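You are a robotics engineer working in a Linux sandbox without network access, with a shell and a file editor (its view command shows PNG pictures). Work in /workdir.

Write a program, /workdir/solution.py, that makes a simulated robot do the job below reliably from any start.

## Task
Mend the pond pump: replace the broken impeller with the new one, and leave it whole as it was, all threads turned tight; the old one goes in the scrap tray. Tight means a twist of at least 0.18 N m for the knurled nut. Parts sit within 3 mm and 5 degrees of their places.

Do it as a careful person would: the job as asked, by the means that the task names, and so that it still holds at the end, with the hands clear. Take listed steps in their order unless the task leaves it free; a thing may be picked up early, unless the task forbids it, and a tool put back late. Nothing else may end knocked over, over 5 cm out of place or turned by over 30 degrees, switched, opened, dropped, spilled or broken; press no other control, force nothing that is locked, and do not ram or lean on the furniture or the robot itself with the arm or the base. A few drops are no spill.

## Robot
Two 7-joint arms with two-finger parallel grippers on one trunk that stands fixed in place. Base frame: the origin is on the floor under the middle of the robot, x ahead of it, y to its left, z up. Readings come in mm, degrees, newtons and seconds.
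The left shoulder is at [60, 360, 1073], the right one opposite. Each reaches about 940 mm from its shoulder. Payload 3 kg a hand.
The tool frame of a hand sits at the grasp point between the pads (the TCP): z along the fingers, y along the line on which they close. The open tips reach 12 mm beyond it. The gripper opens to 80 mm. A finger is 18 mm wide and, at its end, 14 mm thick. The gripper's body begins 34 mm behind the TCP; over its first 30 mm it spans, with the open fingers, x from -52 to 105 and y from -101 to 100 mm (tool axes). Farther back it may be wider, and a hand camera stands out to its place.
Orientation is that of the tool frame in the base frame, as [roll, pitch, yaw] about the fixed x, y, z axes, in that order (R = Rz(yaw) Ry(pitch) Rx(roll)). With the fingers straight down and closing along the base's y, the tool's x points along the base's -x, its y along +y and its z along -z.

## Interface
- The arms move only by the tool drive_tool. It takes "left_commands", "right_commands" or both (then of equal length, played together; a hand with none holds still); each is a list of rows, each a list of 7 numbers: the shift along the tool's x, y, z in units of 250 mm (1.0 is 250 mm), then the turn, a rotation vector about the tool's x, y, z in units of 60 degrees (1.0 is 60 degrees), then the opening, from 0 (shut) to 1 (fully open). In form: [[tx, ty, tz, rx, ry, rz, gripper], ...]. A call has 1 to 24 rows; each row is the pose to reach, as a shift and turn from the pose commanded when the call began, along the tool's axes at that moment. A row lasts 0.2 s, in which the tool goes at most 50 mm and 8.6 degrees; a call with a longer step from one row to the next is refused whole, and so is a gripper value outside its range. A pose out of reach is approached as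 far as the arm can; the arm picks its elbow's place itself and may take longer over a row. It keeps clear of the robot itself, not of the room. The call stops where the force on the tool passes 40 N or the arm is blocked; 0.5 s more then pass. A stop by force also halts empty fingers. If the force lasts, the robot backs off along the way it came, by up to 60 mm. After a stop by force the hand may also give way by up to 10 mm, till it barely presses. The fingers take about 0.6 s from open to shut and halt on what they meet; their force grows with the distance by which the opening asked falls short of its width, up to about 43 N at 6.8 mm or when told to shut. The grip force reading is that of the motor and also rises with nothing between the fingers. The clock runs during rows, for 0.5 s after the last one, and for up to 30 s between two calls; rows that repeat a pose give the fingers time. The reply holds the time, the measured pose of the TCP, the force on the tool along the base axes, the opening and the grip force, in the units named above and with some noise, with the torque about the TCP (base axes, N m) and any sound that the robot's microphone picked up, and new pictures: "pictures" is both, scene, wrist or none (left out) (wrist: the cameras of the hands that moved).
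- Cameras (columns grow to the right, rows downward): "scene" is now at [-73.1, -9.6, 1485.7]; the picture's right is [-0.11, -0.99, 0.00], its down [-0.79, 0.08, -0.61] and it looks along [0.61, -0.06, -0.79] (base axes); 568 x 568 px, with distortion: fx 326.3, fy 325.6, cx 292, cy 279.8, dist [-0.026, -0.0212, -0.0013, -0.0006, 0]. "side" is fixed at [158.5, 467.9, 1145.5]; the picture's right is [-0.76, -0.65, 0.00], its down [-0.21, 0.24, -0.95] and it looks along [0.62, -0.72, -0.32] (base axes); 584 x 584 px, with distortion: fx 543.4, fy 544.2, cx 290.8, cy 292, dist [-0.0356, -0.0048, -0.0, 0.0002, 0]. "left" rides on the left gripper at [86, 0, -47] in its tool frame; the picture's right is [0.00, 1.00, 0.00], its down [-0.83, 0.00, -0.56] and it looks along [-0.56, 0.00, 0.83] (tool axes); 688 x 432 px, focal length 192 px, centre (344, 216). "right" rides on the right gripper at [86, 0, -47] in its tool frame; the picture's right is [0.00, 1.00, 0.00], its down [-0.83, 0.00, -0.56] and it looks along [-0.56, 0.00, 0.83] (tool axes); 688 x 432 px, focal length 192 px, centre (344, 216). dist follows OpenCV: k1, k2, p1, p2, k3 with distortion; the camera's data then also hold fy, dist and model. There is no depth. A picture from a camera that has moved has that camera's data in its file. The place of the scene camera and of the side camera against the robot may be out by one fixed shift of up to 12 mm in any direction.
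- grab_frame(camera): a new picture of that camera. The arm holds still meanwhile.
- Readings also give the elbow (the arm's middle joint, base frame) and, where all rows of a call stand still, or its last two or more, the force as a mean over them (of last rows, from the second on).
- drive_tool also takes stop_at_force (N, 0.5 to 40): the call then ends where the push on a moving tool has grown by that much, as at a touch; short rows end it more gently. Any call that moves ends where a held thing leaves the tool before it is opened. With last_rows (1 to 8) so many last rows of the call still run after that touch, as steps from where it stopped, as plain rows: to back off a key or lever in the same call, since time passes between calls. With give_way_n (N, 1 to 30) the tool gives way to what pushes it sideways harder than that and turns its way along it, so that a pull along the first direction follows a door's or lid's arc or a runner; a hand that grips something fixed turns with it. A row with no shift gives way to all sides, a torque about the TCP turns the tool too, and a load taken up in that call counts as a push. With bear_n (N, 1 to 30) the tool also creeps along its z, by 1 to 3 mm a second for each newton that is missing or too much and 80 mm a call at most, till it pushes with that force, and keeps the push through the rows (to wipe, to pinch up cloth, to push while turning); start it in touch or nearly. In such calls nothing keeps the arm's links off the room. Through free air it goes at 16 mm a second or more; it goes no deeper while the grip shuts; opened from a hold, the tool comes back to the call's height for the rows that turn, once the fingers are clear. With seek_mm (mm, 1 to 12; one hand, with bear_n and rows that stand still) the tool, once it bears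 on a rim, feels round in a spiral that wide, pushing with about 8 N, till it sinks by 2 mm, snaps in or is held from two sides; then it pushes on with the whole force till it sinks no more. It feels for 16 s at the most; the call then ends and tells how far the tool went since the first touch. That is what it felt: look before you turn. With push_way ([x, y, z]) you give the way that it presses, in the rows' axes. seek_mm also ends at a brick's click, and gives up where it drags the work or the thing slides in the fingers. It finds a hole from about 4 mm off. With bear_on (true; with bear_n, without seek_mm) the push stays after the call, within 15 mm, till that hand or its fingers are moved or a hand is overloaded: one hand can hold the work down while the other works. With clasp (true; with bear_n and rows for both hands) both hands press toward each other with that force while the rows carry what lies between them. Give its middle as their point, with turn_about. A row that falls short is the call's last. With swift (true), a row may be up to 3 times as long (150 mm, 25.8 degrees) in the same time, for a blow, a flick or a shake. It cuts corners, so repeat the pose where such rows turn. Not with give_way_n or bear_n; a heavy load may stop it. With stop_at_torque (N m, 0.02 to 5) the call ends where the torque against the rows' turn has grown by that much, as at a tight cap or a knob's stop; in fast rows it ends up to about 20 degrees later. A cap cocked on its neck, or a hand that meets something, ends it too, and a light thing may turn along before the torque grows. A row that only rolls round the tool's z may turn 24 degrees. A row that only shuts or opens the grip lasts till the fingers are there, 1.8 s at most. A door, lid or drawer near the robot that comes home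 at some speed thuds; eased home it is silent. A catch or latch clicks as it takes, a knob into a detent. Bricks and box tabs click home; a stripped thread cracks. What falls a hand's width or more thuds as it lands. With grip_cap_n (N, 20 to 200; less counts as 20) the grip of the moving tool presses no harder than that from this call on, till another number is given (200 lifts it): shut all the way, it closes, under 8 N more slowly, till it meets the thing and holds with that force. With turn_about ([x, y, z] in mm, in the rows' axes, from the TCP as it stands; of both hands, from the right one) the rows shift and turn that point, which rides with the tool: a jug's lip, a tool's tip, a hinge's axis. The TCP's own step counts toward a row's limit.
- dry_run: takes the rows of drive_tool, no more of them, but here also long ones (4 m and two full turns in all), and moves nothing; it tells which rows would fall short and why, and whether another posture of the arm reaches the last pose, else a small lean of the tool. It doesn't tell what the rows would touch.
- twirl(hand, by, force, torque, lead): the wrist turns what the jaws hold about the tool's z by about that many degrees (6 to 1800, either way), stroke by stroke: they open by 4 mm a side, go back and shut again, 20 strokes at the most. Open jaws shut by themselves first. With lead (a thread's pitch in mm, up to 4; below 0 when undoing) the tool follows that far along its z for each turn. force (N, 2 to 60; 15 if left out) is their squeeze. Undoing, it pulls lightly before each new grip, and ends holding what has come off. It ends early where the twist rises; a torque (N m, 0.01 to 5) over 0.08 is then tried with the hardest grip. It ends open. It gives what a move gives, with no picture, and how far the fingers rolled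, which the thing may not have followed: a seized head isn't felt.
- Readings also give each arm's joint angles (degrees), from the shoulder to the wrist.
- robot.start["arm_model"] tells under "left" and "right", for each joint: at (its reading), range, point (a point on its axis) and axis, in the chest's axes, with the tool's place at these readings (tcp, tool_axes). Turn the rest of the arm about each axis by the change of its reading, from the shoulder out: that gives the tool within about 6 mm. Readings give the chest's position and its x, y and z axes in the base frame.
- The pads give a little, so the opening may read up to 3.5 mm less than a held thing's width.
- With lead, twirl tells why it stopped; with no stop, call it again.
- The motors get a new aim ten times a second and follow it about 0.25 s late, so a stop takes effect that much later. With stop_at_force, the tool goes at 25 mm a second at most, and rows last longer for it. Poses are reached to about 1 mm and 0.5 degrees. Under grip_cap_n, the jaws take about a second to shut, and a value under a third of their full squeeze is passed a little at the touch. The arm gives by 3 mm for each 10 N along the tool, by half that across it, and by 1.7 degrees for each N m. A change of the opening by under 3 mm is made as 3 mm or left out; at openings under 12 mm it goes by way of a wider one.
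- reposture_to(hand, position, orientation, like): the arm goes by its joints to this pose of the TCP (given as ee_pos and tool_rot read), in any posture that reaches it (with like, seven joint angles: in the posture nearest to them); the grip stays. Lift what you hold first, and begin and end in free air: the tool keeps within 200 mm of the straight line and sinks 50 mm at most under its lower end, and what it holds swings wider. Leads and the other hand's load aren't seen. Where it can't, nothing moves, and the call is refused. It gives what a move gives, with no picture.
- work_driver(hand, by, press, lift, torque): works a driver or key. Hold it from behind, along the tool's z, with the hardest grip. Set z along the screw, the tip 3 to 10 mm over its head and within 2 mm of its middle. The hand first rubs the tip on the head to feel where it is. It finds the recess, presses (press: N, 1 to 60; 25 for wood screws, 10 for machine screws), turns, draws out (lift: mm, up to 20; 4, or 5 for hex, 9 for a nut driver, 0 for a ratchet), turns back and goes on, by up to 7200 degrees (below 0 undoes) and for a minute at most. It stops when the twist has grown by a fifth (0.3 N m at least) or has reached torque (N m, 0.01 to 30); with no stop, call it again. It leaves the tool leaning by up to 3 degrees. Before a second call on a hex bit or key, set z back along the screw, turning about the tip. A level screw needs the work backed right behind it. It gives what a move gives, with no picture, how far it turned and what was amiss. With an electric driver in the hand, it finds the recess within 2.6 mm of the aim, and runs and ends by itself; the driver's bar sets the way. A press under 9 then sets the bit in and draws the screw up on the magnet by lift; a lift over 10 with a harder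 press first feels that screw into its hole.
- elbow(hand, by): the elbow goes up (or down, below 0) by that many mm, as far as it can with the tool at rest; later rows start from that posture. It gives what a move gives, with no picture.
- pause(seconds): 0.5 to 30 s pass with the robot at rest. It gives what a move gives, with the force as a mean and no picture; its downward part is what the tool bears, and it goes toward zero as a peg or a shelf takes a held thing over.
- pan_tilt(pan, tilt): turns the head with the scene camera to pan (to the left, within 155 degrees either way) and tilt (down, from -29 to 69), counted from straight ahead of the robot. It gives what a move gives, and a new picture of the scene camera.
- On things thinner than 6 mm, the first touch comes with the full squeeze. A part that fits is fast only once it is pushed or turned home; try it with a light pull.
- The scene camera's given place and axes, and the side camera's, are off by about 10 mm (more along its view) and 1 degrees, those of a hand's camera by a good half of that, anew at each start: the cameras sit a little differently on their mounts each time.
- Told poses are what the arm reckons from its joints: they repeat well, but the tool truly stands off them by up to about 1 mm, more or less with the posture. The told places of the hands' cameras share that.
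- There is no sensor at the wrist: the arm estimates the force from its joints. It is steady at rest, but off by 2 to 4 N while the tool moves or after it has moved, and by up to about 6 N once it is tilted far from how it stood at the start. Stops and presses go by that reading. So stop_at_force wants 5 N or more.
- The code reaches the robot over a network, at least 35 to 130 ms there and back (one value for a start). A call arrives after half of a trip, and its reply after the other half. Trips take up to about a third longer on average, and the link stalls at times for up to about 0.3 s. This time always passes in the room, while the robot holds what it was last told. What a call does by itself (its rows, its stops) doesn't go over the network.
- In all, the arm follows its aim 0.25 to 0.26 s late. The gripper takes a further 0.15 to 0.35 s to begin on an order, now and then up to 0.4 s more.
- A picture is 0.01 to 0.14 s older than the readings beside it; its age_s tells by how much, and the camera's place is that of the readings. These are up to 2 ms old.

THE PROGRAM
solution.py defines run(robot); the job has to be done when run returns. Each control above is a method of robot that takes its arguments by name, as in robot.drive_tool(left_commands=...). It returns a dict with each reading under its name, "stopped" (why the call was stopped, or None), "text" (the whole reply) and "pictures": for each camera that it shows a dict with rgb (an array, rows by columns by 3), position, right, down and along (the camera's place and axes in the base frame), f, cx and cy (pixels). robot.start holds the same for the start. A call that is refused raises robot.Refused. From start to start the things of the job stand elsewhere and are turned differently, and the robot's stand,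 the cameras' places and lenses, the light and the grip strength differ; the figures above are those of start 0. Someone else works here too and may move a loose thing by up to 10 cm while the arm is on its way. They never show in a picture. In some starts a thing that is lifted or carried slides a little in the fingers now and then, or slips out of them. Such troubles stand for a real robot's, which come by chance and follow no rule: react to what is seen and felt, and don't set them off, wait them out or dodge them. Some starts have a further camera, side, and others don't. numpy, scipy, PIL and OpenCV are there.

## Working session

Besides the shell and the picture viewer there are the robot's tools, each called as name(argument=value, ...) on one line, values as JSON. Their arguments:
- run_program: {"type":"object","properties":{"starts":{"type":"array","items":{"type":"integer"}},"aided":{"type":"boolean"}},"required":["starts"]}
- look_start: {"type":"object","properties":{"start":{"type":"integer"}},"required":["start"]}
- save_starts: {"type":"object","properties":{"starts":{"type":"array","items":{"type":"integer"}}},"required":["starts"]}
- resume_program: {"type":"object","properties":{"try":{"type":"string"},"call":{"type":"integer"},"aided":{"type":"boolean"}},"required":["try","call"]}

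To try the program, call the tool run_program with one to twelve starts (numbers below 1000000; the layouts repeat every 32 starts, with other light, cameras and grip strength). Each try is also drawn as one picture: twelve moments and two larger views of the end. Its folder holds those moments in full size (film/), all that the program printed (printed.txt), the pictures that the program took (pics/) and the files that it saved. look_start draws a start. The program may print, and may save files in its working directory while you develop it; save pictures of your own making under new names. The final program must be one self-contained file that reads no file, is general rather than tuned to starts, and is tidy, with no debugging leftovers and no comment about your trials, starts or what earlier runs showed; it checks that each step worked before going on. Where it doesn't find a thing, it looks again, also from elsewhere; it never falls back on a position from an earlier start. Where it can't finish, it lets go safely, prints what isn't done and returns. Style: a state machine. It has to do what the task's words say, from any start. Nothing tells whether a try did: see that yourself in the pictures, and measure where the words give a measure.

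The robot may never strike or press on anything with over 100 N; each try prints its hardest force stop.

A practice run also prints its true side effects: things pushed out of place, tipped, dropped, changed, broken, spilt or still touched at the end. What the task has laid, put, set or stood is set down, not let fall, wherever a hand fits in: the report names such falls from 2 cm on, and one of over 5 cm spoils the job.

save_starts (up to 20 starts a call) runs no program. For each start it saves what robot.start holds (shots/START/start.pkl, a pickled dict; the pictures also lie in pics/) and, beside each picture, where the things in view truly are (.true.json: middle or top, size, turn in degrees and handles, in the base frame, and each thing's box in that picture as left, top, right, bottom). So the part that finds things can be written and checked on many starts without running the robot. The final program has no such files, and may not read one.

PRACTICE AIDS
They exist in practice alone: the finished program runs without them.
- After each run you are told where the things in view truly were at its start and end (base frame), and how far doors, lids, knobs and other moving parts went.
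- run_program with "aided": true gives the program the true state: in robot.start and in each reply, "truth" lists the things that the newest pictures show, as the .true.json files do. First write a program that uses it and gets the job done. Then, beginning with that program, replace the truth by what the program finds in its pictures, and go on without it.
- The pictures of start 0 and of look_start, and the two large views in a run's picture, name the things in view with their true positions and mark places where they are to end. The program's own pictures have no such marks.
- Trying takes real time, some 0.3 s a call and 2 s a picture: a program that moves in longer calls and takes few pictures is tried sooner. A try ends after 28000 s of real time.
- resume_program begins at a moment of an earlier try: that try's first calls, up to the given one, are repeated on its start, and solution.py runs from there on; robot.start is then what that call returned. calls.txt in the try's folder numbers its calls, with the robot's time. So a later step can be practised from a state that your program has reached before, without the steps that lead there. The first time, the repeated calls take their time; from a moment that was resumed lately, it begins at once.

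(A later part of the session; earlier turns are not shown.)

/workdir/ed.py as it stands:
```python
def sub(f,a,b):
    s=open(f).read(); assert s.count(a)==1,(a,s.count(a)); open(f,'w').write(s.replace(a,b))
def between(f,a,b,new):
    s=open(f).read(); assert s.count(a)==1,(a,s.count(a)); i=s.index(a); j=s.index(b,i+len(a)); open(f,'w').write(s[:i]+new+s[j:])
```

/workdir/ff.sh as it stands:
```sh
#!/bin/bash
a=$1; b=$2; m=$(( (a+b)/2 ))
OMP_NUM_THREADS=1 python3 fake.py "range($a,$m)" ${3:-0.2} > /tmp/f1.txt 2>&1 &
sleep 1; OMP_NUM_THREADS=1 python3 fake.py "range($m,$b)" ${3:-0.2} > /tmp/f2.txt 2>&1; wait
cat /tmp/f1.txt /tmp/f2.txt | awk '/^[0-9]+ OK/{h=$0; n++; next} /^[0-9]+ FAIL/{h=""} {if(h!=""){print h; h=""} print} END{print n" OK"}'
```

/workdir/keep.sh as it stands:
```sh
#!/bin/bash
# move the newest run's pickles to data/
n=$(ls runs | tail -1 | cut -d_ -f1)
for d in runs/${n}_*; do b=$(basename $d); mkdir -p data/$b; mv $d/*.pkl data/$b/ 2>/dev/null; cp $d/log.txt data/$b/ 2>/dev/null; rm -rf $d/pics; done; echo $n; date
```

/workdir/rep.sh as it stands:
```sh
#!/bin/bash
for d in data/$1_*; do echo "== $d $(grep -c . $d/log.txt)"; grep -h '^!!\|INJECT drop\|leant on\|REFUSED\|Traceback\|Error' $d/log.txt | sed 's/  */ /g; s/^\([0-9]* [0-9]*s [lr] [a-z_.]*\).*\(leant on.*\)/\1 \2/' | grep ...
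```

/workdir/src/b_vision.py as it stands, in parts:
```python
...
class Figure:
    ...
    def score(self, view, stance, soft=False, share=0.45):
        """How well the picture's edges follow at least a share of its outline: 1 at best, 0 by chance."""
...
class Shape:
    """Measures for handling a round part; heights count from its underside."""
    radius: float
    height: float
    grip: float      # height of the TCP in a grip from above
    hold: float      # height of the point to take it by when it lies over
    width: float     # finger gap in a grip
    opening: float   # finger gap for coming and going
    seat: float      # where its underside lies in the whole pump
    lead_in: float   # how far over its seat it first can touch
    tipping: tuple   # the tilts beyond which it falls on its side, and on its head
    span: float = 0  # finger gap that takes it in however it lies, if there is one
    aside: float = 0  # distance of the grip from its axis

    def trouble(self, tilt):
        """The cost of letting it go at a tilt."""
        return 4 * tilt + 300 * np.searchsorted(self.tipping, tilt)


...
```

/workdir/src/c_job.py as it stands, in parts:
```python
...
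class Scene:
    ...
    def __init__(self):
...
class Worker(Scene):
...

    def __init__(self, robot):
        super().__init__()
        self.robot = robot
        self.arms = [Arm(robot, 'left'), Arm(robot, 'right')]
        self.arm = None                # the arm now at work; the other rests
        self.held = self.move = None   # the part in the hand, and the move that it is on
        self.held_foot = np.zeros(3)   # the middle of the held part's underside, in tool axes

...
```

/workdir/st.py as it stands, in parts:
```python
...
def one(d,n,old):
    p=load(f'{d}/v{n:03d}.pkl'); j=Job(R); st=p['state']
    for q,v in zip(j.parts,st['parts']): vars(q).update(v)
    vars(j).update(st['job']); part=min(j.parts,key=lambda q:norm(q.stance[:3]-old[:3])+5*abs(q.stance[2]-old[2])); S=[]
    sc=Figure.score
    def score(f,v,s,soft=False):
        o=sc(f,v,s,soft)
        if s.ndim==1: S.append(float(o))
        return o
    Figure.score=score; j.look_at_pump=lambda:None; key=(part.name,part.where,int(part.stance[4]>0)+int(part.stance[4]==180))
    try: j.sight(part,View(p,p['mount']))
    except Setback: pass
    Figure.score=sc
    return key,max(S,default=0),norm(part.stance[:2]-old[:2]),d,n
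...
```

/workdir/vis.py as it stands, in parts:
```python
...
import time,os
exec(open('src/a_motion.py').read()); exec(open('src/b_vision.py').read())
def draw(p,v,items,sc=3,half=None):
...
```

```bash
cd /workdir && time ./ff.sh 0 32 0 | tail -30
```

```text
21 FAIL 207 calls 33 pics 451s cpu 6
      Traceback (most recent call last):
        File "/tmp/sol.py", line 1304, in set_aside
          self.put(self.pick(part, goal))
                   ~~~~~~~~~^^^^^^^^^^^^
        File "/tmp/sol.py", line 1259, in pick
          move = self.reach_round(part, lambda: self.plan_move(part, goal, may_lean))
        File "/tmp/sol.py", line 1213, in reach_round
          self.sight(part, self.look(drawn_back(move.grip, 45)))
          ~~~~~~~~~~^^^^^^^^^^^^^^^^^^^^^^^^^^^^^^^^^^^^^^^^^^^^
        File "/tmp/sol.py", line 1134, in sight
          found = [(part.figure.score(view, stance, share=0.15), stance)]
                    ~~~~~~~~~~~~~~~~~^^^^^^^^^^^^^^^^^^^^^^^^^^
      TypeError: <lambda>() got an unexpected keyword argument 'share'
      
31 OK
real	1m56.180s
user	3m39.598s
sys	0m1.583s
```

```bash
cd /workdir && grep -n "score" fake.py; cat ed.py; grep -n "PROVEN\|SURE" *.py src/*.py | grep -v "^solution"
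```

```text
151:Figure.score=lambda f,v,st:0.8*bool(fnear(f,st)); Figure.refine=lambda f,v,st,l:(fnear(f,st)+[st])[0] if st[4] else st
def sub(f,a,b):
    s=open(f).read(); assert s.count(a)==1,(a,s.count(a)); open(f,'w').write(s.replace(a,b))
def between(f,a,b,new):
    s=open(f).read(); assert s.count(a)==1,(a,s.count(a)); i=s.index(a); j=s.index(b,i+len(a)); open(f,'w').write(s[:i]+new+s[j:])
src/c_job.py:278:    PROVEN = 0.54   # the least score of a figure that may lie anywhere, in any way
src/c_job.py:279:    SURE = 0.5      # the least score of one that stands about where it should
src/c_job.py:387:                if found and found[0][0] > self.SURE:
src/c_job.py:402:            if not found or found[0][0] < self.SURE:
src/c_job.py:436:                 if score > min(self.LIKELY + 0.02 * norm(stance[:2] - part.stance[:2]), self.SURE)]
src/c_job.py:465:        if found and found[0][0] > self.PROVEN:
```

```bash
cd /workdir && python3 - <<'E'
from ed import *
sub('fake.py','Figure.score=lambda f,v,st:0.8','Figure.score=lambda f,v,st,share=0:0.8')
sub('st.py','''def score(f,v,s,soft=False):
        o=sc(f,v,s,soft)''','''def score(f,v,s,soft=False,share=0.45):
        o=sc(f,v,s,soft,share)''')
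c='src/c_job.py'
between(c,"    PROVEN = 0.54","\n    def __init__(self, robot):\n        super().__init__()\n","""    SURE = 0.49    # the least score at which a figure counts as seen
    LIKELY = 0.3   # a score that is worth a closer look
""")
sub(c,'self.PROVEN','self.SURE')
b='src/b_vision.py'
between(b,"    grip: float      # height of the TCP","\n    def trouble","""    grip: float        # height of the TCP in a grip from above
    hold: float        # height of the point to take it by when it lies over
    width: float       # finger gap in a grip
    opening: float     # finger gap for coming and going
    seat: float        # where its underside lies in the whole pump
    lead_in: float     # how far over its seat it first can touch
    tipping: tuple     # the tilts beyond which it falls on its side, and on its head
    span: float = 0    # finger gap that takes it in however it lies, if there is one
    aside: float = 0   # distance of the grip from its axis
""")
E
awk 'length>120{print FILENAME": "FNR}' src/[a-c]_*.py; cat src/[a-d]_*.py > solution.py; python3 -m pyflakes solution.py 2>/dev/null | head; time python3 st.py 2>&1 | tail -30
```

```text
multiprocessing.pool.RemoteTraceback: 
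"""
Traceback (most recent call last):
  File "/workdir/st.py", line 21, in one
    try: j.sight(part,View(p,p['mount']))
         ~~~~~~~^^^^^^^^^^^^^^^^^^^^^^^^^
  File "<string>", line 437, in sight
AttributeError: 'NoneType' object has no attribute 'aim'
"""

The above exception was the direct cause of the following exception:

Traceback (most recent call last):
  File "/workdir/st.py", line 28, in <module>
    with Pool(2) as pool: Rr=pool.starmap(one,list(cases()),4)
                             ~~~~~~~~~~~~^^^^^^^^^^^^^^^^^^^^^
AttributeError: 'NoneType' object has no attribute 'aim'
real	1m39.498s
user	3m4.841s
sys	0m6.556s
```

```bash
cd /workdir && cat ct.py | head -50; time timeout 560 python3 ct.py "[None]" 2>&1 | tail -30
```

```text
"""re-run stored calibrations, optionally with a further made-up camera offset"""
import sys,glob,re
from ht import *
np.set_printoptions(precision=2)
def cases():
    for d in sorted(glob.glob('data/02[0-9]_start*')):
        g=[];last=''
        for l in open(d+'/log.txt'):
            if re.match(r'\d+ \d+s',l): last=l
            m=re.match(r' +pic (\d+)',l)
            if m and '.calibrate.look_round' in last: g.append(int(m.group(1)))
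            if len(g)==5 and ('= calibrate' in l or l.startswith('!!')):
                yield d,g,(eval(re.search(r'\[.*?\]',l).group(0)) if '= cal' in l else None); g=[]
                if l.startswith('!!'): break
def one(d,g,old,want):
    P=[load(f'{d}/v{n:03d}.pkl') for n in g]; st=P[0]['state']; j=Job(R)
    for q,v in zip(j.parts,st['parts']): vars(q).update(v)
    vars(j).update(st['job']); j.arm=j.arms[P[0]['cam']=='right']
    extra=np.zeros(3) if want is None or old is None else np.array(want)-old[:3]
    for p in P: p['position']=p['position']-np.stack([p['right'],p['down'],p['along']],1)@extra
    if g[0]<10: j.pump=j.pump-(np.stack([P[0]['right'],P[0]['down'],P[0]['along']],1)@extra)[:2]
    V=[View(p) for p in P]; j.look_round=lambda xy,z,t:[V.pop(0) for _ in t]; t0=time.time()
    try: j.calibrate(20 if g[0]<10 else 1)
    except Setback as e: return f'{d} {g[0]} {want} BAD {e}'
    if old is None: return f'{d} {g[0]} NEW {j.arm.mount} {j.pump}'
    e=j.arm.mount-old-np.r_[extra,0,0,0]
    return f'{d} {g[0]} {want} {e} {time.time()-t0:.0f}s '+('BAD' if abs(e[:3]).max()>0.6 or abs(e[3:]).max()>0.25 else '')
if __name__=='__main__':
    from multiprocessing import Pool
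    cv2.setNumThreads(1)
    W=eval(sys.argv[1])
    with Pool(2) as pool:
        for r in pool.starmap(one,[(*c,W[k%len(W)]) for k,c in enumerate(cases())],1): print(' '.join(r.split()))
data/023_start1019 4 None [-0.02 -0.05 -0.01 -0.01 -0. 0.03] 12s
data/023_start1019 27 None [ 0.08 -0.01 -0.23 -0.03 -0.02 -0.03] 7s
data/023_start1022 4 None [ 0.03 -0.06 -0. -0.02 -0.01 -0. ] 13s
data/023_start1024 4 None [-0.01 -0.03 -0. -0.01 0.01 0. ] 13s
data/023_start1024 27 None [ 0.09 0.03 -0.1 -0.01 -0.02 0.01] 7s
data/023_start1025 4 None [-0.03 -0.06 -0.01 -0.01 0.02 -0. ] 12s
data/023_start1025 25 None [-0.04 -0.08 -0.03 -0.03 0.01 0.02] 6s
data/024_start130 4 None [-0.05 0. 0. -0. 0.01 0.02] 13s
data/024_start130 41 None [-0.07 -0.01 -0.13 -0.02 0.03 -0.04] 4s
data/024_start131 4 None [-0.01 0.05 0.01 0.02 0. -0.01] 12s
data/024_start131 10 None [-0.01 0.03 -0.01 0.02 0.01 -0. ] 12s
data/024_start133 4 None [ 0.08 -0.03 -0.01 0. -0.02 0.01] 13s
data/024_start134 4 None [ 0. -0.03 -0.01 -0. 0. 0.01] 12s
data/024_start134 38 None [ 0.05 0.02 -0.17 -0.02 -0.02 0.01] 6s
data/024_start138 4 None [ 0.03 0.02 -0.01 0.01 -0.01 -0.01] 13s
data/024_start138 30 None [-0.14 0.01 -0.15 -0.02 0.05 -0. ] 6s
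data/024_start141 4 None [ 0.07 0.04 -0.02 0.02 -0.02 0.01] 13s
data/024_start141 49 None [-0.06 -0.07 -0.15 -0.04 0.01 -0.01] 5s
data/024_start143 4 None [-0.01 -0.08 -0. -0.02 0.01 0.01] 13s
data/024_start143 25 None [ 0.13 -0.08 -0.11 -0.05 -0.04 0. ] 5s
data/024_start151 4 None [-0.07 0.08 0.01 0.02 0.01 -0. ] 13s
data/024_start151 65 None [-0.27 -0.24 0.14 -0.04 0.07 -0.03] 2s
data/024_start156 4 None [-0.01 -0.08 -0.04 -0.02 0.01 0.01] 12s
data/024_start156 40 None [-0.04 0.02 -0.21 -0.03 0. 0. ] 5s
data/024_start74 4 None [ 0.02 -0.04 0. -0.01 -0.01 0.01] 13s
data/024_start74 35 None [ 0.13 -0.29 -0.17 -0.11 -0.04 -0.02] 6s
data/024_start82 4 None [ 0.08 -0.02 -0.03 -0. -0.03 0.02] 13s
data/024_start82 27 None [ 0.24 -0.05 -0.15 -0.03 -0.06 -0.01] 6s
data/024_start84 4 None [-0.05 -0.07 -0.01 -0.01 0.01 0.01] 11s
data/024_start84 32 None [ 0.01 -0.13 -0.04 -0.05 -0. -0.01] 5s
real	8m46.759s
user	15m43.331s
sys	1m5.764s
```

```bash
cd /workdir && sed -i 's/    Figure.score=score; j.look_at_pump/    j.arm=j.arms[0]; Figure.score=score; j.look_at_pump/' st.py && time python3 st.py 2>&1 | tail -30
```

```text
('broken impeller', 'pump', 0) 63 low [0.78 0.8  0.8  0.81] shift [0.11 0.11 0.12 0.15 0.15] ('data/020_start13', 24)
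('broken impeller', 'table', 0) 49 low [0.53 0.59 0.6  0.63] shift [0.1  0.1  0.13 0.13 0.17] ('data/024_start141', 45)
('broken impeller', 'table', 1) 12 low [0.5  0.51 0.52 0.56] shift [0.16 0.2  0.22 0.56 1.99] ('data/024_start74', 40)
('knurled nut', 'pump', 0) 336 low [0.47 0.5  0.52 0.53] shift [0.89 0.89 1.09 1.12 1.35] ('data/021_start81', 88)
('knurled nut', 'table', 0) 229 low [0.44 0.47 0.48 0.5 ] shift [0.4  0.45 0.76 3.2  3.57] ('data/020_start39', 69)
('knurled nut', 'table', 1) 24 low [0.13 0.14 0.34 0.4 ] shift [18.09 25.27 26.51 27.11 28.81] ('data/022_start127', 112)
('knurled nut', 'table', 2) 11 low [0.42 0.45 0.52 0.62] shift [0.12 0.16 0.3  0.35 0.42] ('data/020_start39', 180)
('new impeller', 'table', 0) 94 low [0.49 0.51 0.52 0.55] shift [0.11 0.13 0.14 0.18 0.23] ('data/023_start1024', 39)
('new impeller', 'table', 1) 31 low [0.36 0.41 0.48 0.48] shift [1.36 1.49 1.51 2.42 5.28] ('data/024_start156', 58)
('pump cover', 'pump', 0) 109 low [0.55 0.63 0.64 0.64] shift [0.93 0.95 1.22 1.6  1.61] ('data/022_start116', 25)
('pump cover', 'table', 0) 71 low [0.61 0.67 0.71 0.71] shift [0.2  0.24 0.36 0.38 0.5 ] ('data/020_start33', 29)
('pump cover', 'table', 1) 3 low [0.79 0.83 0.91] shift [0.02 0.03 0.1 ] ('data/021_start72', 57)
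('strainer cage', 'pump', 0) 60 low [0.76 0.77 0.78 0.78] shift [0.1  0.1  0.1  0.11 0.12] ('data/020_start33', 15)
('strainer cage', 'table', 0) 61 low [0.77 0.8  0.81 0.82] shift [0.15 0.15 0.16 0.19 0.2 ] ('data/021_start75', 106)
('strainer cage', 'table', 1) 9 low [0.61 0.62 0.7  0.73] shift [0.03 0.04 0.04 0.05 0.11] ('data/027_start131', 10)
('strainer cage', 'table', 2) 4 low [0.39 0.84 0.86 0.87] shift [0.03 0.03 0.05 2.66] ('data/026_start131', 6)
real	1m44.678s
user	3m13.017s
sys	0m7.384s
```

```bash
cd /workdir && time ./ff.sh 0 32 0.2 | grep -v "slipped out" | tail -70
```

```text
      hand hits cage @nuts_on.install.pick.shut_on.jaws
      hand hits cage @nuts_on.install.pick.reach_round
      hand hits cage @nuts_on.install.bring_over.travel
5 OK 547 calls 109 pics 1116s cpu 17
      cover hits new @cover_off.put.bring_over.travel
      cover hits new @cover_off.put.feel_down.rise
      hands near @nuts_on.install.set_aside.use.calibrate.look_round.look.travel
9 FAIL 313 calls 85 pics 667s cpu 11
      (moved new to [923.3 381.9 740.  -66.4   0. ]) @survey.calibrate.look_round.look.travel
      (slip cage to [741.2 445.1 740.   14.4   0. ]) @cage_off.put.bring_over.travel
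      hand hits cage @free_hand.jaws
      (slip new to [933.7 425.7 784.2 -96.1 125. ]) @new_in.install.set_aside.put.bring_over.travel
      Trying to seat the new impeller: the fingers missed the new impeller.
      Not done: seat the new impeller; seat the cover; turn the nuts tight; slide the pump back to its place; press the cage on
10 OK 516 calls 88 pics 1065s cpu 13
      hand hits housing @tidy_up.set_aside.pick.shut_on.jaws
      hand hits housing @tidy_up.set_aside.put.bring_over.travel
14 OK 524 calls 100 pics 1082s cpu 17
      hand hits cage @tidy_up.set_aside.put.bring_over.travel
      hand hits cage @tidy_up.set_aside.put.feel_down.rise
      hand hits cage @tidy_up.set_aside.put.let_go.jaws
      hand hits cage @tidy_up.set_aside.put.let_go
      hand hits cage @nuts_on.install.pick.reach_round
      hand hits cage @nuts_on.install.pick.reach_round.creep
      hand hits cage @nuts_on.install.pick.shut_on.jaws
      hand hits cage @nuts_on.install.bring_over.travel
15 OK 548 calls 105 pics 1121s cpu 22
      hand hits housing @nuts_on.install.set_aside.pick.reach_round.creep
17 OK 546 calls 96 pics 1121s cpu 30
      hand hits board @new_in.install.set_aside.pick.reach_round.creep
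19 FAIL 189 calls 34 pics 415s cpu 6
      (slip cage to [734.9 361.2 740.   67.5   0. ]) @cage_off.put.bring_over.travel
      (moved cage to [ 786.8  497.2  740.  -113.9    0. ]) @pump_near.drag_pump.jaws
      nut hits cage @nuts_off.put.bring_over.travel
      hand hits cage @nuts_off.put.bring_over.travel
      (slip nut to [755.1 713.  756.6 -99.2 180. ]) @nuts_off.put.bring_over.travel
      Trying to take the cover off: there is no free place for the pump cover.
      Not done: take the cover off; put the broken impeller in the tray; seat the new impeller; seat the cover; turn the nuts tight; slide the pump back to 
20 OK 526 calls 90 pics 1063s cpu 15
      hand hits board @new_in.install.set_aside.pick.reach_round.creep
21 FAIL 349 calls 91 pics 723s cpu 15
      (moved new to [536.  528.5 740.   28.9   0. ]) @cage_off.pick.reach_round.look.travel
      (slip cage to [682.9  62.4 740.  -24.7   0. ]) @cage_off.put.bring_over.travel
      (slip nut to [ 661.2  299.3  740.  -169.2    0. ]) @nuts_off.put.bring_over.travel
      (slip old to [748.   51.2 784.2  98.2 125. ]) @old_out.put.bring_over.travel
      hand hits stud @old_out.pick.reach_round.creep
      Trying to put the broken impeller in the tray: the tray is out of reach.
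      Not done: put the broken impeller in the tray; seat the new impeller; seat the cover; turn the nuts tight; slide the pump back to its place; press the
22 OK 531 calls 95 pics 1090s cpu 12
      hand hits cage @nuts_on.install.set_aside.pick.reach_round.creep
26 FAIL 430 calls 95 pics 886s cpu 20
      (slip cage to [615.9 385.4 740.  -54.6   0. ]) @cage_off.put.bring_over.travel
      (moved nut to [ 773.8    8.9  756.6 -171.1  180. ]) @nuts_on.install.measure_pump.look_at_pump.look_round.look.travel
      (slip nut to [921.1  56.7 752.5  24.3  90. ]) @nuts_on.install.set_aside.put.bring_over.travel
      Trying to turn the nuts tight: the knurled nut is not where it was.
      Trying to turn the nuts tight: the knurled nut is out of reach.
      Not done: turn the nuts tight; slide the pump back to its place; press the cage on
27 OK 485 calls 71 pics 996s cpu 15
      hand hits cage @new_in.install.set_aside.put.bring_over.travel.creep
      hand hits cage @new_in.install.set_aside.put.bring_over.travel
      hand hits cage @new_in.install.set_aside.put.feel_down.rise
      hand hits cage @new_in.install.set_aside.put.let_go.jaws
      hand hits cage @new_in.install.set_aside.put.let_go
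29 OK 560 calls 106 pics 1141s cpu 25
      cover hits nut @cover_off.put.bring_over.travel
      cover hits nut @cover_off.put.feel_down.rise
      cover hits nut @cover_on.install.pick.shut_on.jaws
30 OK 478 calls 72 pics 961s cpu 15
      hand hits cage @nuts_on.install.set_aside.pick.reach_round.creep
28 OK
real	4m28.793s
user	8m17.177s
sys	0m7.128s
```

```bash
cd /workdir && cat src/[a-d]_*.py > solution.py && python3 -c "
import ast;ast.parse(open('solution.py').read())" && cp -r src src_v5
```

```text
(no output)
```

run_program(starts=[2000,2001,2002,2003,2004,2005,2006,2007,2008,2009,2010,2011])

```text
start 2000: the program ran to its end; ended at 1100 s after 506 calls; force stops 0; side effects: none; picture: runs/031_start2000/film.png
truly, at the start (base frame, mm): pump housing middle [692.0, -55.0, 783.0], turned -85.0 degrees; new impeller middle [712.0, 239.0, 774.0], turned 176.0 degrees; pump cover middle [677.0, -50.0, 826.0], turned -85.0 degrees; knurled nut middle [719.0, -20.0, 824.0], turned -85.0 degrees; knurled nut middle [631.0, -29.0, 824.0], turned -85.0 degrees; strainer cage middle [677.0, -50.0, 840.0], turned -85.0 degrees; scrap tray top [724.0, -320.0, 744.0], turned -99.0 degrees; scrap tray middle [724.0, -320.0, 755.0], turned -99.0 degrees; parts board middle [805.0, 204.0, 753.0], turned -99.0 degrees
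truly, at the end (base frame, mm): pump housing middle [692.0, -55.0, 783.0], turned -85.0 degrees; new impeller middle [677.0, -50.0, 796.0], turned 176.0 degrees; pump cover middle [677.0, -50.0, 826.0], turned -85.0 degrees; knurled nut middle [719.0, -20.0, 824.0], turned 174.0 degrees; knurled nut middle [631.0, -28.0, 824.0], turned 75.0 degrees; strainer cage middle [677.0, -49.0, 840.0], turned -85.0 degrees; broken impeller middle [726.0, -322.0, 778.0], turned -85.0 degrees; scrap tray top [724.0, -320.0, 744.0], turned -99.0 degrees
Trying to turn the nuts tight: the fingers missed the knurled nut.
Trying to turn the nuts tight: the knurled nut slipped out of the fingers.
The pump is mended.

start 2001: the program ran to its end; ended at 976 s after 497 calls; force stops 0; side effects: none; picture: runs/031_start2001/film.png
truly, at the start (base frame, mm): pump housing middle [805.0, 81.0, 783.0], turned -84.0 degrees; new impeller middle [687.0, 324.0, 774.0], turned -143.0 degrees; pump cover middle [790.0, 86.0, 826.0], turned -84.0 degrees; knurled nut middle [831.0, 117.0, 824.0], turned -84.0 degrees; knurled nut middle [743.0, 107.0, 824.0], turned -84.0 degrees; strainer cage middle [790.0, 86.0, 840.0], turned -84.0 degrees; scrap tray top [820.0, -185.0, 744.0], turned -89.0 degrees; scrap tray middle [820.0, -185.0, 755.0], turned -89.0 degrees; parts board middle [811.0, 344.0, 753.0], turned -89.0 degrees
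truly, at the end (base frame, mm): pump housing middle [804.0, 83.0, 783.0], turned -83.0 degrees; new impeller middle [788.0, 89.0, 796.0], turned -143.0 degrees; pump cover middle [789.0, 88.0, 826.0], turned -83.0 degrees; knurled nut middle [829.0, 119.0, 824.0], turned 177.0 degrees; knurled nut middle [741.0, 108.0, 824.0], turned 169.0 degrees; strainer cage middle [788.0, 88.0, 840.0], turned -84.0 degrees; broken impeller middle [826.0, -188.0, 778.0], turned -83.0 degrees; scrap tray top [820.0, -185.0, 744.0], turned -89.0 degrees
The pump is mended.

start 2002: the program ran to its end; ended at 1002 s after 502 calls; force stops 0; side effects: none; picture: runs/031_start2002/film.png
truly, at the start (base frame, mm): pump housing middle [778.0, 31.0, 783.0], turned -74.0 degrees; new impeller middle [714.0, 220.0, 774.0], turned 118.0 degrees; pump cover middle [763.0, 34.0, 826.0], turned -74.0 degrees; knurled nut middle [798.0, 70.0, 824.0], turned -74.0 degrees; knurled nut middle [713.0, 46.0, 824.0], turned -74.0 degrees; strainer cage middle [762.0, 34.0, 840.0], turned -74.0 degrees; scrap tray top [763.0, -221.0, 744.0], turned -100.0 degrees; parts board middle [776.0, 224.0, 753.0], turned -76.0 degrees; scrap tray middle [763.0, -221.0, 755.0], turned -100.0 degrees
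truly, at the end (base frame, mm): pump housing middle [776.0, 32.0, 783.0], turned -74.0 degrees; new impeller middle [760.0, 35.0, 796.0], turned 124.0 degrees; pump cover middle [760.0, 34.0, 826.0], turned -74.0 degrees; knurled nut middle [795.0, 72.0, 824.0], turned -77.0 degrees; knurled nut middle [710.0, 47.0, 824.0], turned -132.0 degrees; strainer cage middle [760.0, 35.0, 840.0], turned -74.0 degrees; broken impeller middle [767.0, -222.0, 778.0], turned -80.0 degrees; scrap tray top [763.0, -221.0, 744.0], turned -100.0 degrees
The pump is mended.

start 2003: the program ran to its end; ended at 998 s after 507 calls; force stops 0; side effects: none; picture: runs/031_start2003/film.png
truly, at the start (base frame, mm): pump housing middle [775.0, 31.0, 783.0], turned -140.0 degrees; new impeller middle [745.0, 251.0, 774.0], turned -117.0 degrees; pump cover middle [771.0, 46.0, 826.0], turned -140.0 degrees; knurled nut middle [732.0, 13.0, 824.0], turned -140.0 degrees; knurled nut middle [762.0, 97.0, 824.0], turned -140.0 degrees; strainer cage middle [771.0, 46.0, 840.0], turned -140.0 degrees; scrap tray top [841.0, -180.0, 744.0], turned -96.0 degrees; scrap tray middle [841.0, -180.0, 755.0], turned -96.0 degrees
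truly, at the end (base frame, mm): pump housing middle [775.0, 30.0, 783.0], turned -140.0 degrees; new impeller middle [771.0, 46.0, 796.0], turned -116.0 degrees; pump cover middle [771.0, 46.0, 826.0], turned -140.0 degrees; knurled nut middle [731.0, 13.0, 824.0], turned -148.0 degrees; knurled nut middle [762.0, 96.0, 824.0], turned 156.0 degrees; strainer cage middle [770.0, 46.0, 840.0], turned -140.0 degrees; broken impeller middle [845.0, -181.0, 778.0], turned -141.0 degrees; scrap tray top [841.0, -180.0, 744.0], turned -96.0 degrees
The pump is mended.

start 2004: the program ran to its end; ended at 1067 s after 522 calls; force stops 0; side effects: none; picture: runs/031_start2004/film.png
truly, at the start (base frame, mm): pump housing middle [791.0, 48.0, 783.0], turned -158.0 degrees; new impeller middle [836.0, 356.0, 774.0], turned 127.0 degrees; pump cover middle [792.0, 64.0, 826.0], turned -158.0 degrees; knurled nut middle [745.0, 44.0, 824.0], turned -158.0 degrees; knurled nut middle [799.0, 114.0, 824.0], turned -158.0 degrees; strainer cage middle [792.0, 64.0, 840.0], turned -158.0 degrees; scrap tray top [799.0, -260.0, 744.0], turned -89.0 degrees; parts board middle [786.0, 270.0, 753.0], turned -89.0 degrees; scrap tray middle [799.0, -260.0, 755.0], turned -89.0 degrees
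truly, at the end (base frame, mm): pump housing middle [788.0, 48.0, 783.0], turned -158.0 degrees; new impeller middle [789.0, 64.0, 796.0], turned 36.0 degrees; pump cover middle [790.0, 64.0, 826.0], turned -158.0 degrees; knurled nut middle [742.0, 45.0, 824.0], turned -177.0 degrees; knurled nut middle [829.0, 33.0, 824.0], turned 137.0 degrees; knurled nut middle [796.0, 115.0, 824.0], turned 103.0 degrees; strainer cage middle [789.0, 64.0, 840.0], turned -157.0 degrees; broken impeller middle [804.0, -262.0, 778.0], turned -158.0 degrees; scrap tray top [799.0, -260.0, 744.0], turned -89.0 degrees
Trying to seat the new impeller: the new impeller is not where it was.
Trying to seat the new impeller: the new impeller does not keep still.
The pump is mended.

start 2005: the program ran to its end; ended at 1055 s after 513 calls; force stops 0; side effects: none; picture: runs/031_start2005/film.png
truly, at the start (base frame, mm): pump housing middle [725.0, 217.0, 783.0], turned -46.0 degrees; new impeller middle [553.0, 486.0, 765.0], turned -120.0 degrees; pump cover middle [710.0, 212.0, 826.0], turned -46.0 degrees; knurled nut middle [745.0, 175.0, 824.0], turned -46.0 degrees; knurled nut middle [660.0, 200.0, 824.0], turned -46.0 degrees; strainer cage middle [710.0, 212.0, 840.0], turned -46.0 degrees; scrap tray top [829.0, -29.0, 744.0], turned -78.0 degrees; parts board middle [661.0, 515.0, 753.0], turned -71.0 degrees; scrap tray middle [829.0, -29.0, 755.0], turned -78.0 degrees
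truly, at the end (base frame, mm): pump housing middle [724.0, 217.0, 783.0], turned -47.0 degrees; new impeller middle [709.0, 212.0, 796.0], turned -19.0 degrees; pump cover middle [708.0, 211.0, 826.0], turned -47.0 degrees; knurled nut middle [743.0, 175.0, 824.0], turned -146.0 degrees; knurled nut middle [659.0, 200.0, 824.0], turned -99.0 degrees; strainer cage middle [708.0, 212.0, 840.0], turned -46.0 degrees; broken impeller middle [833.0, -31.0, 765.0], turned 65.0 degrees; scrap tray top [829.0, -29.0, 744.0], turned -78.0 degrees
Trying to put the broken impeller in the tray: the broken impeller is not where it was.
The pump is mended.

start 2006: the program ran to its end; ended at 1044 s after 520 calls; force stops 0; side effects: none; picture: runs/031_start2006/film.png
truly, at the start (base frame, mm): pump housing middle [809.0, -64.0, 783.0], turned -124.0 degrees; new impeller middle [902.0, 203.0, 786.0], turned 58.0 degrees; pump cover middle [800.0, -50.0, 826.0], turned -124.0 degrees; knurled nut middle [772.0, -92.0, 824.0], turned -124.0 degrees; knurled nut middle [778.0, -4.0, 824.0], turned -124.0 degrees; strainer cage middle [800.0, -50.0, 840.0], turned -124.0 degrees; scrap tray top [814.0, -280.0, 744.0], turned -94.0 degrees; scrap tray middle [814.0, -280.0, 755.0], turned -94.0 degrees
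truly, at the end (base frame, mm): pump housing middle [808.0, -64.0, 783.0], turned -119.0 degrees; new impeller middle [799.0, -51.0, 796.0], turned 57.0 degrees; pump cover middle [800.0, -51.0, 826.0], turned -118.0 degrees; knurled nut middle [772.0, -8.0, 824.0], turned -158.0 degrees; strainer cage middle [799.0, -51.0, 840.0], turned -124.0 degrees; broken impeller middle [817.0, -282.0, 778.0], turned -118.0 degrees; scrap tray top [814.0, -280.0, 744.0], turned -94.0 degrees
The pump is mended.

start 2007: the program ran to its end; ended at 991 s after 480 calls; force stops 0; side effects: none; picture: runs/031_start2007/film.png
truly, at the start (base frame, mm): pump housing middle [765.0, 193.0, 783.0], turned -72.0 degrees; new impeller middle [590.0, 468.0, 774.0], turned -4.0 degrees; pump cover middle [749.0, 195.0, 826.0], turned -72.0 degrees; knurled nut middle [699.0, 206.0, 824.0], turned -72.0 degrees; strainer cage middle [749.0, 195.0, 840.0], turned -72.0 degrees; scrap tray top [808.0, -57.0, 744.0], turned -77.0 degrees; parts board middle [688.0, 459.0, 753.0], turned -77.0 degrees; scrap tray middle [808.0, -57.0, 755.0], turned -77.0 degrees
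truly, at the end (base frame, mm): pump housing middle [765.0, 193.0, 783.0], turned -73.0 degrees; new impeller middle [749.0, 195.0, 796.0], turned -4.0 degrees; pump cover middle [749.0, 195.0, 826.0], turned -73.0 degrees; knurled nut middle [764.0, 147.0, 824.0], turned 152.0 degrees; knurled nut middle [783.0, 233.0, 824.0], turned 128.0 degrees; knurled nut middle [699.0, 207.0, 824.0], turned -89.0 degrees; strainer cage middle [749.0, 195.0, 840.0], turned -72.0 degrees; broken impeller middle [812.0, -61.0, 778.0], turned -73.0 degrees; scrap tray top [808.0, -57.0, 744.0], turned -77.0 degrees
The pump is mended.

start 2008: the program ran to its end; ended at 964 s after 470 calls; force stops 0; side effects: none; picture: runs/031_start2008/film.png
truly, at the start (base frame, mm): pump housing middle [673.0, -83.0, 783.0], turned -63.0 degrees; new impeller middle [905.0, 136.0, 774.0], turned -86.0 degrees; pump cover middle [657.0, -83.0, 826.0], turned -63.0 degrees; knurled nut middle [685.0, -41.0, 824.0], turned -63.0 degrees; knurled nut middle [606.0, -80.0, 824.0], turned -63.0 degrees; strainer cage middle [657.0, -83.0, 840.0], turned -63.0 degrees; scrap tray top [716.0, -386.0, 744.0], turned -102.0 degrees; scrap tray middle [716.0, -386.0, 755.0], turned -102.0 degrees
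truly, at the end (base frame, mm): pump housing middle [673.0, -84.0, 783.0], turned -64.0 degrees; new impeller middle [657.0, -84.0, 796.0], turned -87.0 degrees; pump cover middle [657.0, -84.0, 826.0], turned -64.0 degrees; knurled nut middle [685.0, -41.0, 824.0], turned -145.0 degrees; knurled nut middle [606.0, -81.0, 824.0], turned 123.0 degrees; strainer cage middle [656.0, -84.0, 840.0], turned -64.0 degrees; broken impeller middle [717.0, -388.0, 778.0], turned -63.0 degrees; scrap tray top [716.0, -386.0, 744.0], turned -102.0 degrees
The pump is mended.

start 2009: the program ran to its end; ended at 1056 s after 489 calls; force stops 0; side effects: none; picture: runs/031_start2009/film.png
truly, at the start (base frame, mm): pump housing middle [739.0, 339.0, 783.0], turned -73.0 degrees; new impeller middle [602.0, 574.0, 774.0], turned -52.0 degrees; pump cover middle [723.0, 341.0, 826.0], turned -73.0 degrees; knurled nut middle [738.0, 292.0, 824.0], turned -73.0 degrees; knurled nut middle [758.0, 378.0, 824.0], turned -73.0 degrees; knurled nut middle [673.0, 353.0, 824.0], turned -73.0 degrees; strainer cage middle [723.0, 341.0, 840.0], turned -73.0 degrees; scrap tray top [785.0, 15.0, 744.0], turned -81.0 degrees; scrap tray middle [785.0, 15.0, 755.0], turned -81.0 degrees
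truly, at the end (base frame, mm): pump housing middle [738.0, 339.0, 783.0], turned -73.0 degrees; new impeller middle [722.0, 341.0, 796.0], turned -52.0 degrees; pump cover middle [722.0, 341.0, 826.0], turned -73.0 degrees; knurled nut middle [736.0, 292.0, 824.0], turned 158.0 degrees; knurled nut middle [757.0, 378.0, 824.0], turned -143.0 degrees; knurled nut middle [672.0, 353.0, 824.0], turned -45.0 degrees; strainer cage middle [722.0, 341.0, 840.0], turned -73.0 degrees; broken impeller middle [789.0, 12.0, 778.0], turned -71.0 degrees; scrap tray top [785.0, 15.0, 744.0], turned -81.0 degrees
Trying to put the broken impeller in the tray: the place for the broken impeller is not level.
Trying to put the broken impeller in the tray: the place for the broken impeller is not level.
Trying to turn the nuts tight: the knurled nut is not where it was.
The pump is mended.

start 2010: the program ran to its end; ended at 913 s after 472 calls; force stops 0; side effects: none; picture: runs/031_start2010/film.png
truly, at the start (base frame, mm): pump housing middle [746.0, 216.0, 783.0], turned -82.0 degrees; new impeller middle [579.0, 266.0, 774.0], turned 30.0 degrees; pump cover middle [730.0, 221.0, 826.0], turned -82.0 degrees; knurled nut middle [737.0, 171.0, 824.0], turned -82.0 degrees; knurled nut middle [683.0, 241.0, 824.0], turned -82.0 degrees; strainer cage middle [730.0, 221.0, 840.0], turned -82.0 degrees; scrap tray top [855.0, -44.0, 744.0], turned -78.0 degrees; scrap tray middle [855.0, -44.0, 755.0], turned -78.0 degrees
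truly, at the end (base frame, mm): pump housing middle [745.0, 217.0, 783.0], turned -83.0 degrees; new impeller middle [729.0, 222.0, 796.0], turned 30.0 degrees; pump cover middle [729.0, 222.0, 826.0], turned -83.0 degrees; knurled nut middle [736.0, 172.0, 824.0], turned 20.0 degrees; knurled nut middle [682.0, 242.0, 824.0], turned -166.0 degrees; strainer cage middle [729.0, 222.0, 840.0], turned -82.0 degrees; broken impeller middle [858.0, -44.0, 778.0], turned -82.0 degrees; scrap tray top [855.0, -44.0, 744.0], turned -78.0 degrees
The pump is mended.

start 2011: the program ran to its end; ended at 958 s after 488 calls; force stops 0; side effects: none; picture: runs/031_start2011/film.png
truly, at the start (base frame, mm): pump housing middle [721.0, -25.0, 783.0], turned -67.0 degrees; new impeller middle [694.0, 178.0, 774.0], turned -45.0 degrees; pump cover middle [704.0, -24.0, 826.0], turned -67.0 degrees; knurled nut middle [735.0, 17.0, 824.0], turned -67.0 degrees; knurled nut middle [654.0, -18.0, 824.0], turned -67.0 degrees; strainer cage middle [704.0, -24.0, 840.0], turned -67.0 degrees; scrap tray top [773.0, -315.0, 744.0], turned -94.0 degrees; parts board middle [815.0, 214.0, 753.0], turned -94.0 degrees; scrap tray middle [773.0, -315.0, 755.0], turned -94.0 degrees
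truly, at the end (base frame, mm): pump housing middle [720.0, -25.0, 783.0], turned -66.0 degrees; new impeller middle [704.0, -24.0, 796.0], turned -45.0 degrees; pump cover middle [704.0, -25.0, 826.0], turned -66.0 degrees; knurled nut middle [734.0, 16.0, 824.0], turned -163.0 degrees; knurled nut middle [653.0, -19.0, 824.0], turned 136.0 degrees; strainer cage middle [704.0, -25.0, 840.0], turned -67.0 degrees; broken impeller middle [776.0, -317.0, 778.0], turned -66.0 degrees; scrap tray top [773.0, -315.0, 744.0], turned -94.0 degrees
The pump is mended.
```

```bash
cd /workdir && ./keep.sh; ./rep.sh 031 xxx; cat lg.sh; W=230 ./lg.sh data/031_start2009 "not level" 14 3
```

```text
031
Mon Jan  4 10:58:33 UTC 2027
== data/031_start2000 772
  1 !! Trying to turn the nuts tight: the fingers missed the knurled nut.
  1 !! Trying to turn the nuts tight: the knurled nut slipped out of the fingers.
  1 !! The pump is mended.
== data/031_start2001 726
  1 !! The pump is mended.
== data/031_start2002 727
  1 !! The pump is mended.
== data/031_start2003 732
  1 !! The pump is mended.
== data/031_start2004 810
  1 !! Trying to seat the new impeller: the new impeller is not where it was.
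  1 !! Trying to seat the new impeller: the new impeller does not keep still.
  1 !! The pump is mended.
== data/031_start2005 766
  1 !! Trying to put the broken impeller in the tray: the broken impeller is not where it was.
  1 !! The pump is mended.
== data/031_start2006 751
  1 !! The pump is mended.
== data/031_start2007 693
  1 !! The pump is mended.
== data/031_start2008 697
  1 !! The pump is mended.
== data/031_start2009 728
  2 !! Trying to put the broken impeller in the tray: the place for the broken impeller is not level.
  1 !! Trying to turn the nuts tight: the knurled nut is not where it was.
  1 !! The pump is mended.
== data/031_start2010 681
  1 !! The pump is mended.
== data/031_start2011 703
  1 !! The pump is mended.
#!/bin/bash
# lg.sh dir pattern before after max
grep -m${5:-1} -B${3:-5} -A${4:-2} -- "$2" data/$1/log.txt | sed 's/  */ /g; s/stops so far: [0-9]*, the hardest at [0-9]* N//; s/ in row [0-9]* ([a-z]* hand)//; s/: the force on the tool changed.*/ touch/; s/\[ /[/g; s/ \]/]/g; s/\. / /g; s/\._play//g; s/\._lift//g' | cut -c1-${W:-230}grep: data/data/031_start2009/log.txt: No such file or directory
```

```bash
cd /workdir && W=230 ./lg.sh data/031_start2004 "not where it was\|keep still" 36 6
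```

```text
grep: data/data/031_start2004/log.txt: No such file or directory
```

```bash
cd /workdir && W=200 ./lg.sh 031_start2009 "not level" 14 32
```

```text
 = free_spot broken impeller [778 188 740 0 0.]
 = plan_move broken impeller cost 36 grip [722.2 341.2 826 -103.4 0.] leave [778 188 804 -103.4 0.] stance [778 188 740 46.6 0.]
172 402s l old_out.pick.reach_round.look.travel [722 341.6 870.8 -103.4 -0.1] F [-0.9 -0.6 1.7] T 0.03 g 34.4
 pic 24 
 = find dark 0.93[721.7 340.7 740 0 0.]
 = sight broken impeller pump [721.7 340.7 762 46.6 0.]
 = plan_move broken impeller cost 36 grip [721.7 340.7 826 -103.4 0.] leave [778 188 804 -103.4 0.] stance [778 188 740 46.6 0.]
173 403s l old_out.pick.reach_round [722.3 340.6 858.2 -103.4 -0.1] F [-1.9 0.1 1.4] T 0.01 g 34.4
174 405s l old_out.pick.reach_round.creep [721.6 340.8 825.8 -103.4 -0.1] F [-1.7 -0.2 2.1] T -0.01 g 34.4
175 407s l old_out.pick.shut_on.jaws [721.6 340.8 825.9 -103.4 -0.1] F [-2 -0.1 2.2] T 0.0 g 13.1
176 408s l old_out.pick.lift.rise [721.5 340.9 845.7 -103.4 -0.1] F [-0.5 0.3 -0.8] T -0.25 g 13.1
177 409s l old_out.pick.lift.rise [721.6 340.9 873.9 -103.4 -0.1] F [-0.4 0.8 -1.8] T -0.25 g 13.1
178 412s l old_out.put.bring_over.travel [777.9 187.9 815.5 -103.4 -0.1] F [-0.8 -0.6 0.6] T -0.07 g 12.8
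179 413s l old_out.put.feel_down.rise [778.6 187.9 815.6 -103.4 -0.1] F [0 -0.1 0.7] T -0.08 g 12.8 stopped touch
!! Trying to put the broken impeller in the tray: the place for the broken impeller is not level.
 = free_spot broken impeller [762 140 740 0 0.]
180 415s l free_hand.put.bring_over.travel [762 140 815.4 -103.4 -0.1] F [-1.3 0.6 1.4] T 0.01 g 12.8
181 417s l free_hand.put.feel_down.rise [763 139.7 815.1 -103.4 -0.1] F [-1.6 0.3 2.1] T 0.05 g 12.8 stopped touch
!! Trying to put the broken impeller in the tray: the place for the broken impeller is not level.
 = free_spot broken impeller [650 28 740 0 0.]
182 419s l free_hand.put.bring_over.travel [650.1 27.9 815.5 -103.4 -0.1] F [-0.6 -0.2 1.] T -0.01 g 12.8
183 421s l free_hand.put.feel_down.rise [650.4 27.7 814.5 -103.4 -0.1] F [-1.1 0.2 2.3] T 0.08 g 12.8 stopped touch
184 422s l free_hand.put.feel_down.rise [650.7 27.7 814.5 -103.4 -0.1] F [-1 -0.6 2.4] T 0.02 g 12.8 stopped touch
185 424s l free_hand.put.let_go.jaws [650.7 27.8 814.5 -103.4 -0.1] F [-1.1 -0.6 1.9] T 0.02 g 33.7
186 425s l free_hand.put.let_go [650.2 28.4 846.8 -103.4 -0.1] F [-0.1 -0.5 0.2] T -0.11 g 33.7
===== old_out after call 186
187 428s l old_out.look_at_tray.look_round.look.travel [767.1 24 930.2 -25.3 0.1] F [-0.8 0.8 0.3] T -0.12 g 79.6
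 pic 25 
 = look_at_tray [789.1 11.5]
 = plan_move broken impeller cost 14 grip [650 28 804 -28.4 -8.] leave [789.1 11.5 808 -28.4 -8.] stance [789.1 11.5 744 46.6 0.]
188 430s l old_out.pick.reach_round.look.travel [644.4 31.2 848.8 -28.5 -8.] F [-0.6 -0.4 2.2] T 0.04 g 34.0
 pic 26 
 = find brown 0.62[649.1 31.7 740 0 0.]
 = sight broken impeller table [649.1 31.7 740 46.6 0.]
 = plan_move broken impeller cost 13 grip [649.1 31.7 804 -28.4 -8.] leave [789.1 11.5 808 -28.4 -8.] stance [789.1 11.5 744 46.6 0.]
189 432s l old_out.pick.reach_round [645.5 34 835 -28.5 -8.] F [0 0.1 3.] T 0.22 g 34.0
190 434s l old_out.pick.reach_round.creep [649.1 31.7 803.6 -28.5 -8.] F [-0.8 0.2 2.8] T 0.0 g 34.0
191 435s l old_out.pick.shut_on.jaws [649.1 31.6 803.7 -28.5 -8.] F [-0.8 -0.1 3.] T 0.01 g 13.1
192 437s l old_out.put.bring_over.travel [788.8 12.2 845.4 -28.5 -8.] F [-1.3 -0.5 0.3] T -0.13 g 13.1
193 439s l old_out.put.bring_over.travel.creep [788.9 11.4 819.8 -28.5 -8.] F [-0.3 0.2 2.4] T 0.22 g 13.1
194 440s l old_out.put.bring_over.travel [788.9 11.4 819.7 -28.5 -8.] F [-0.3 0.2 2.3] T 0.23 g 13.1
195 443s l old_out.put.feel_down.rise [789.7 11 807.8 -28.5 -8.] F [-1.3 0.2 1.9] T 0.12 g 13.1 stopped touch
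196 444s l old_out.put.let_go.jaws [789.3 11.4 807.5 -28.5 -8.] F [-1.3 0.7 1.5] T 0.1 g 34.0
197 445s l old_out.put.let_go [785 14.4 838.8 -28.5 -8.] F [0.3 -0.6 0.5] T 0.09 g 34.0
198 447s l old_out.look_at_tray.look_round.look.travel [766.1 22.7 930.1 -25.4 -0.2] F [-0.3 -0.8 1.1] T -0.04 g 79.9
 pic 27 
 = look_at_tray [788.8 11.5]
```

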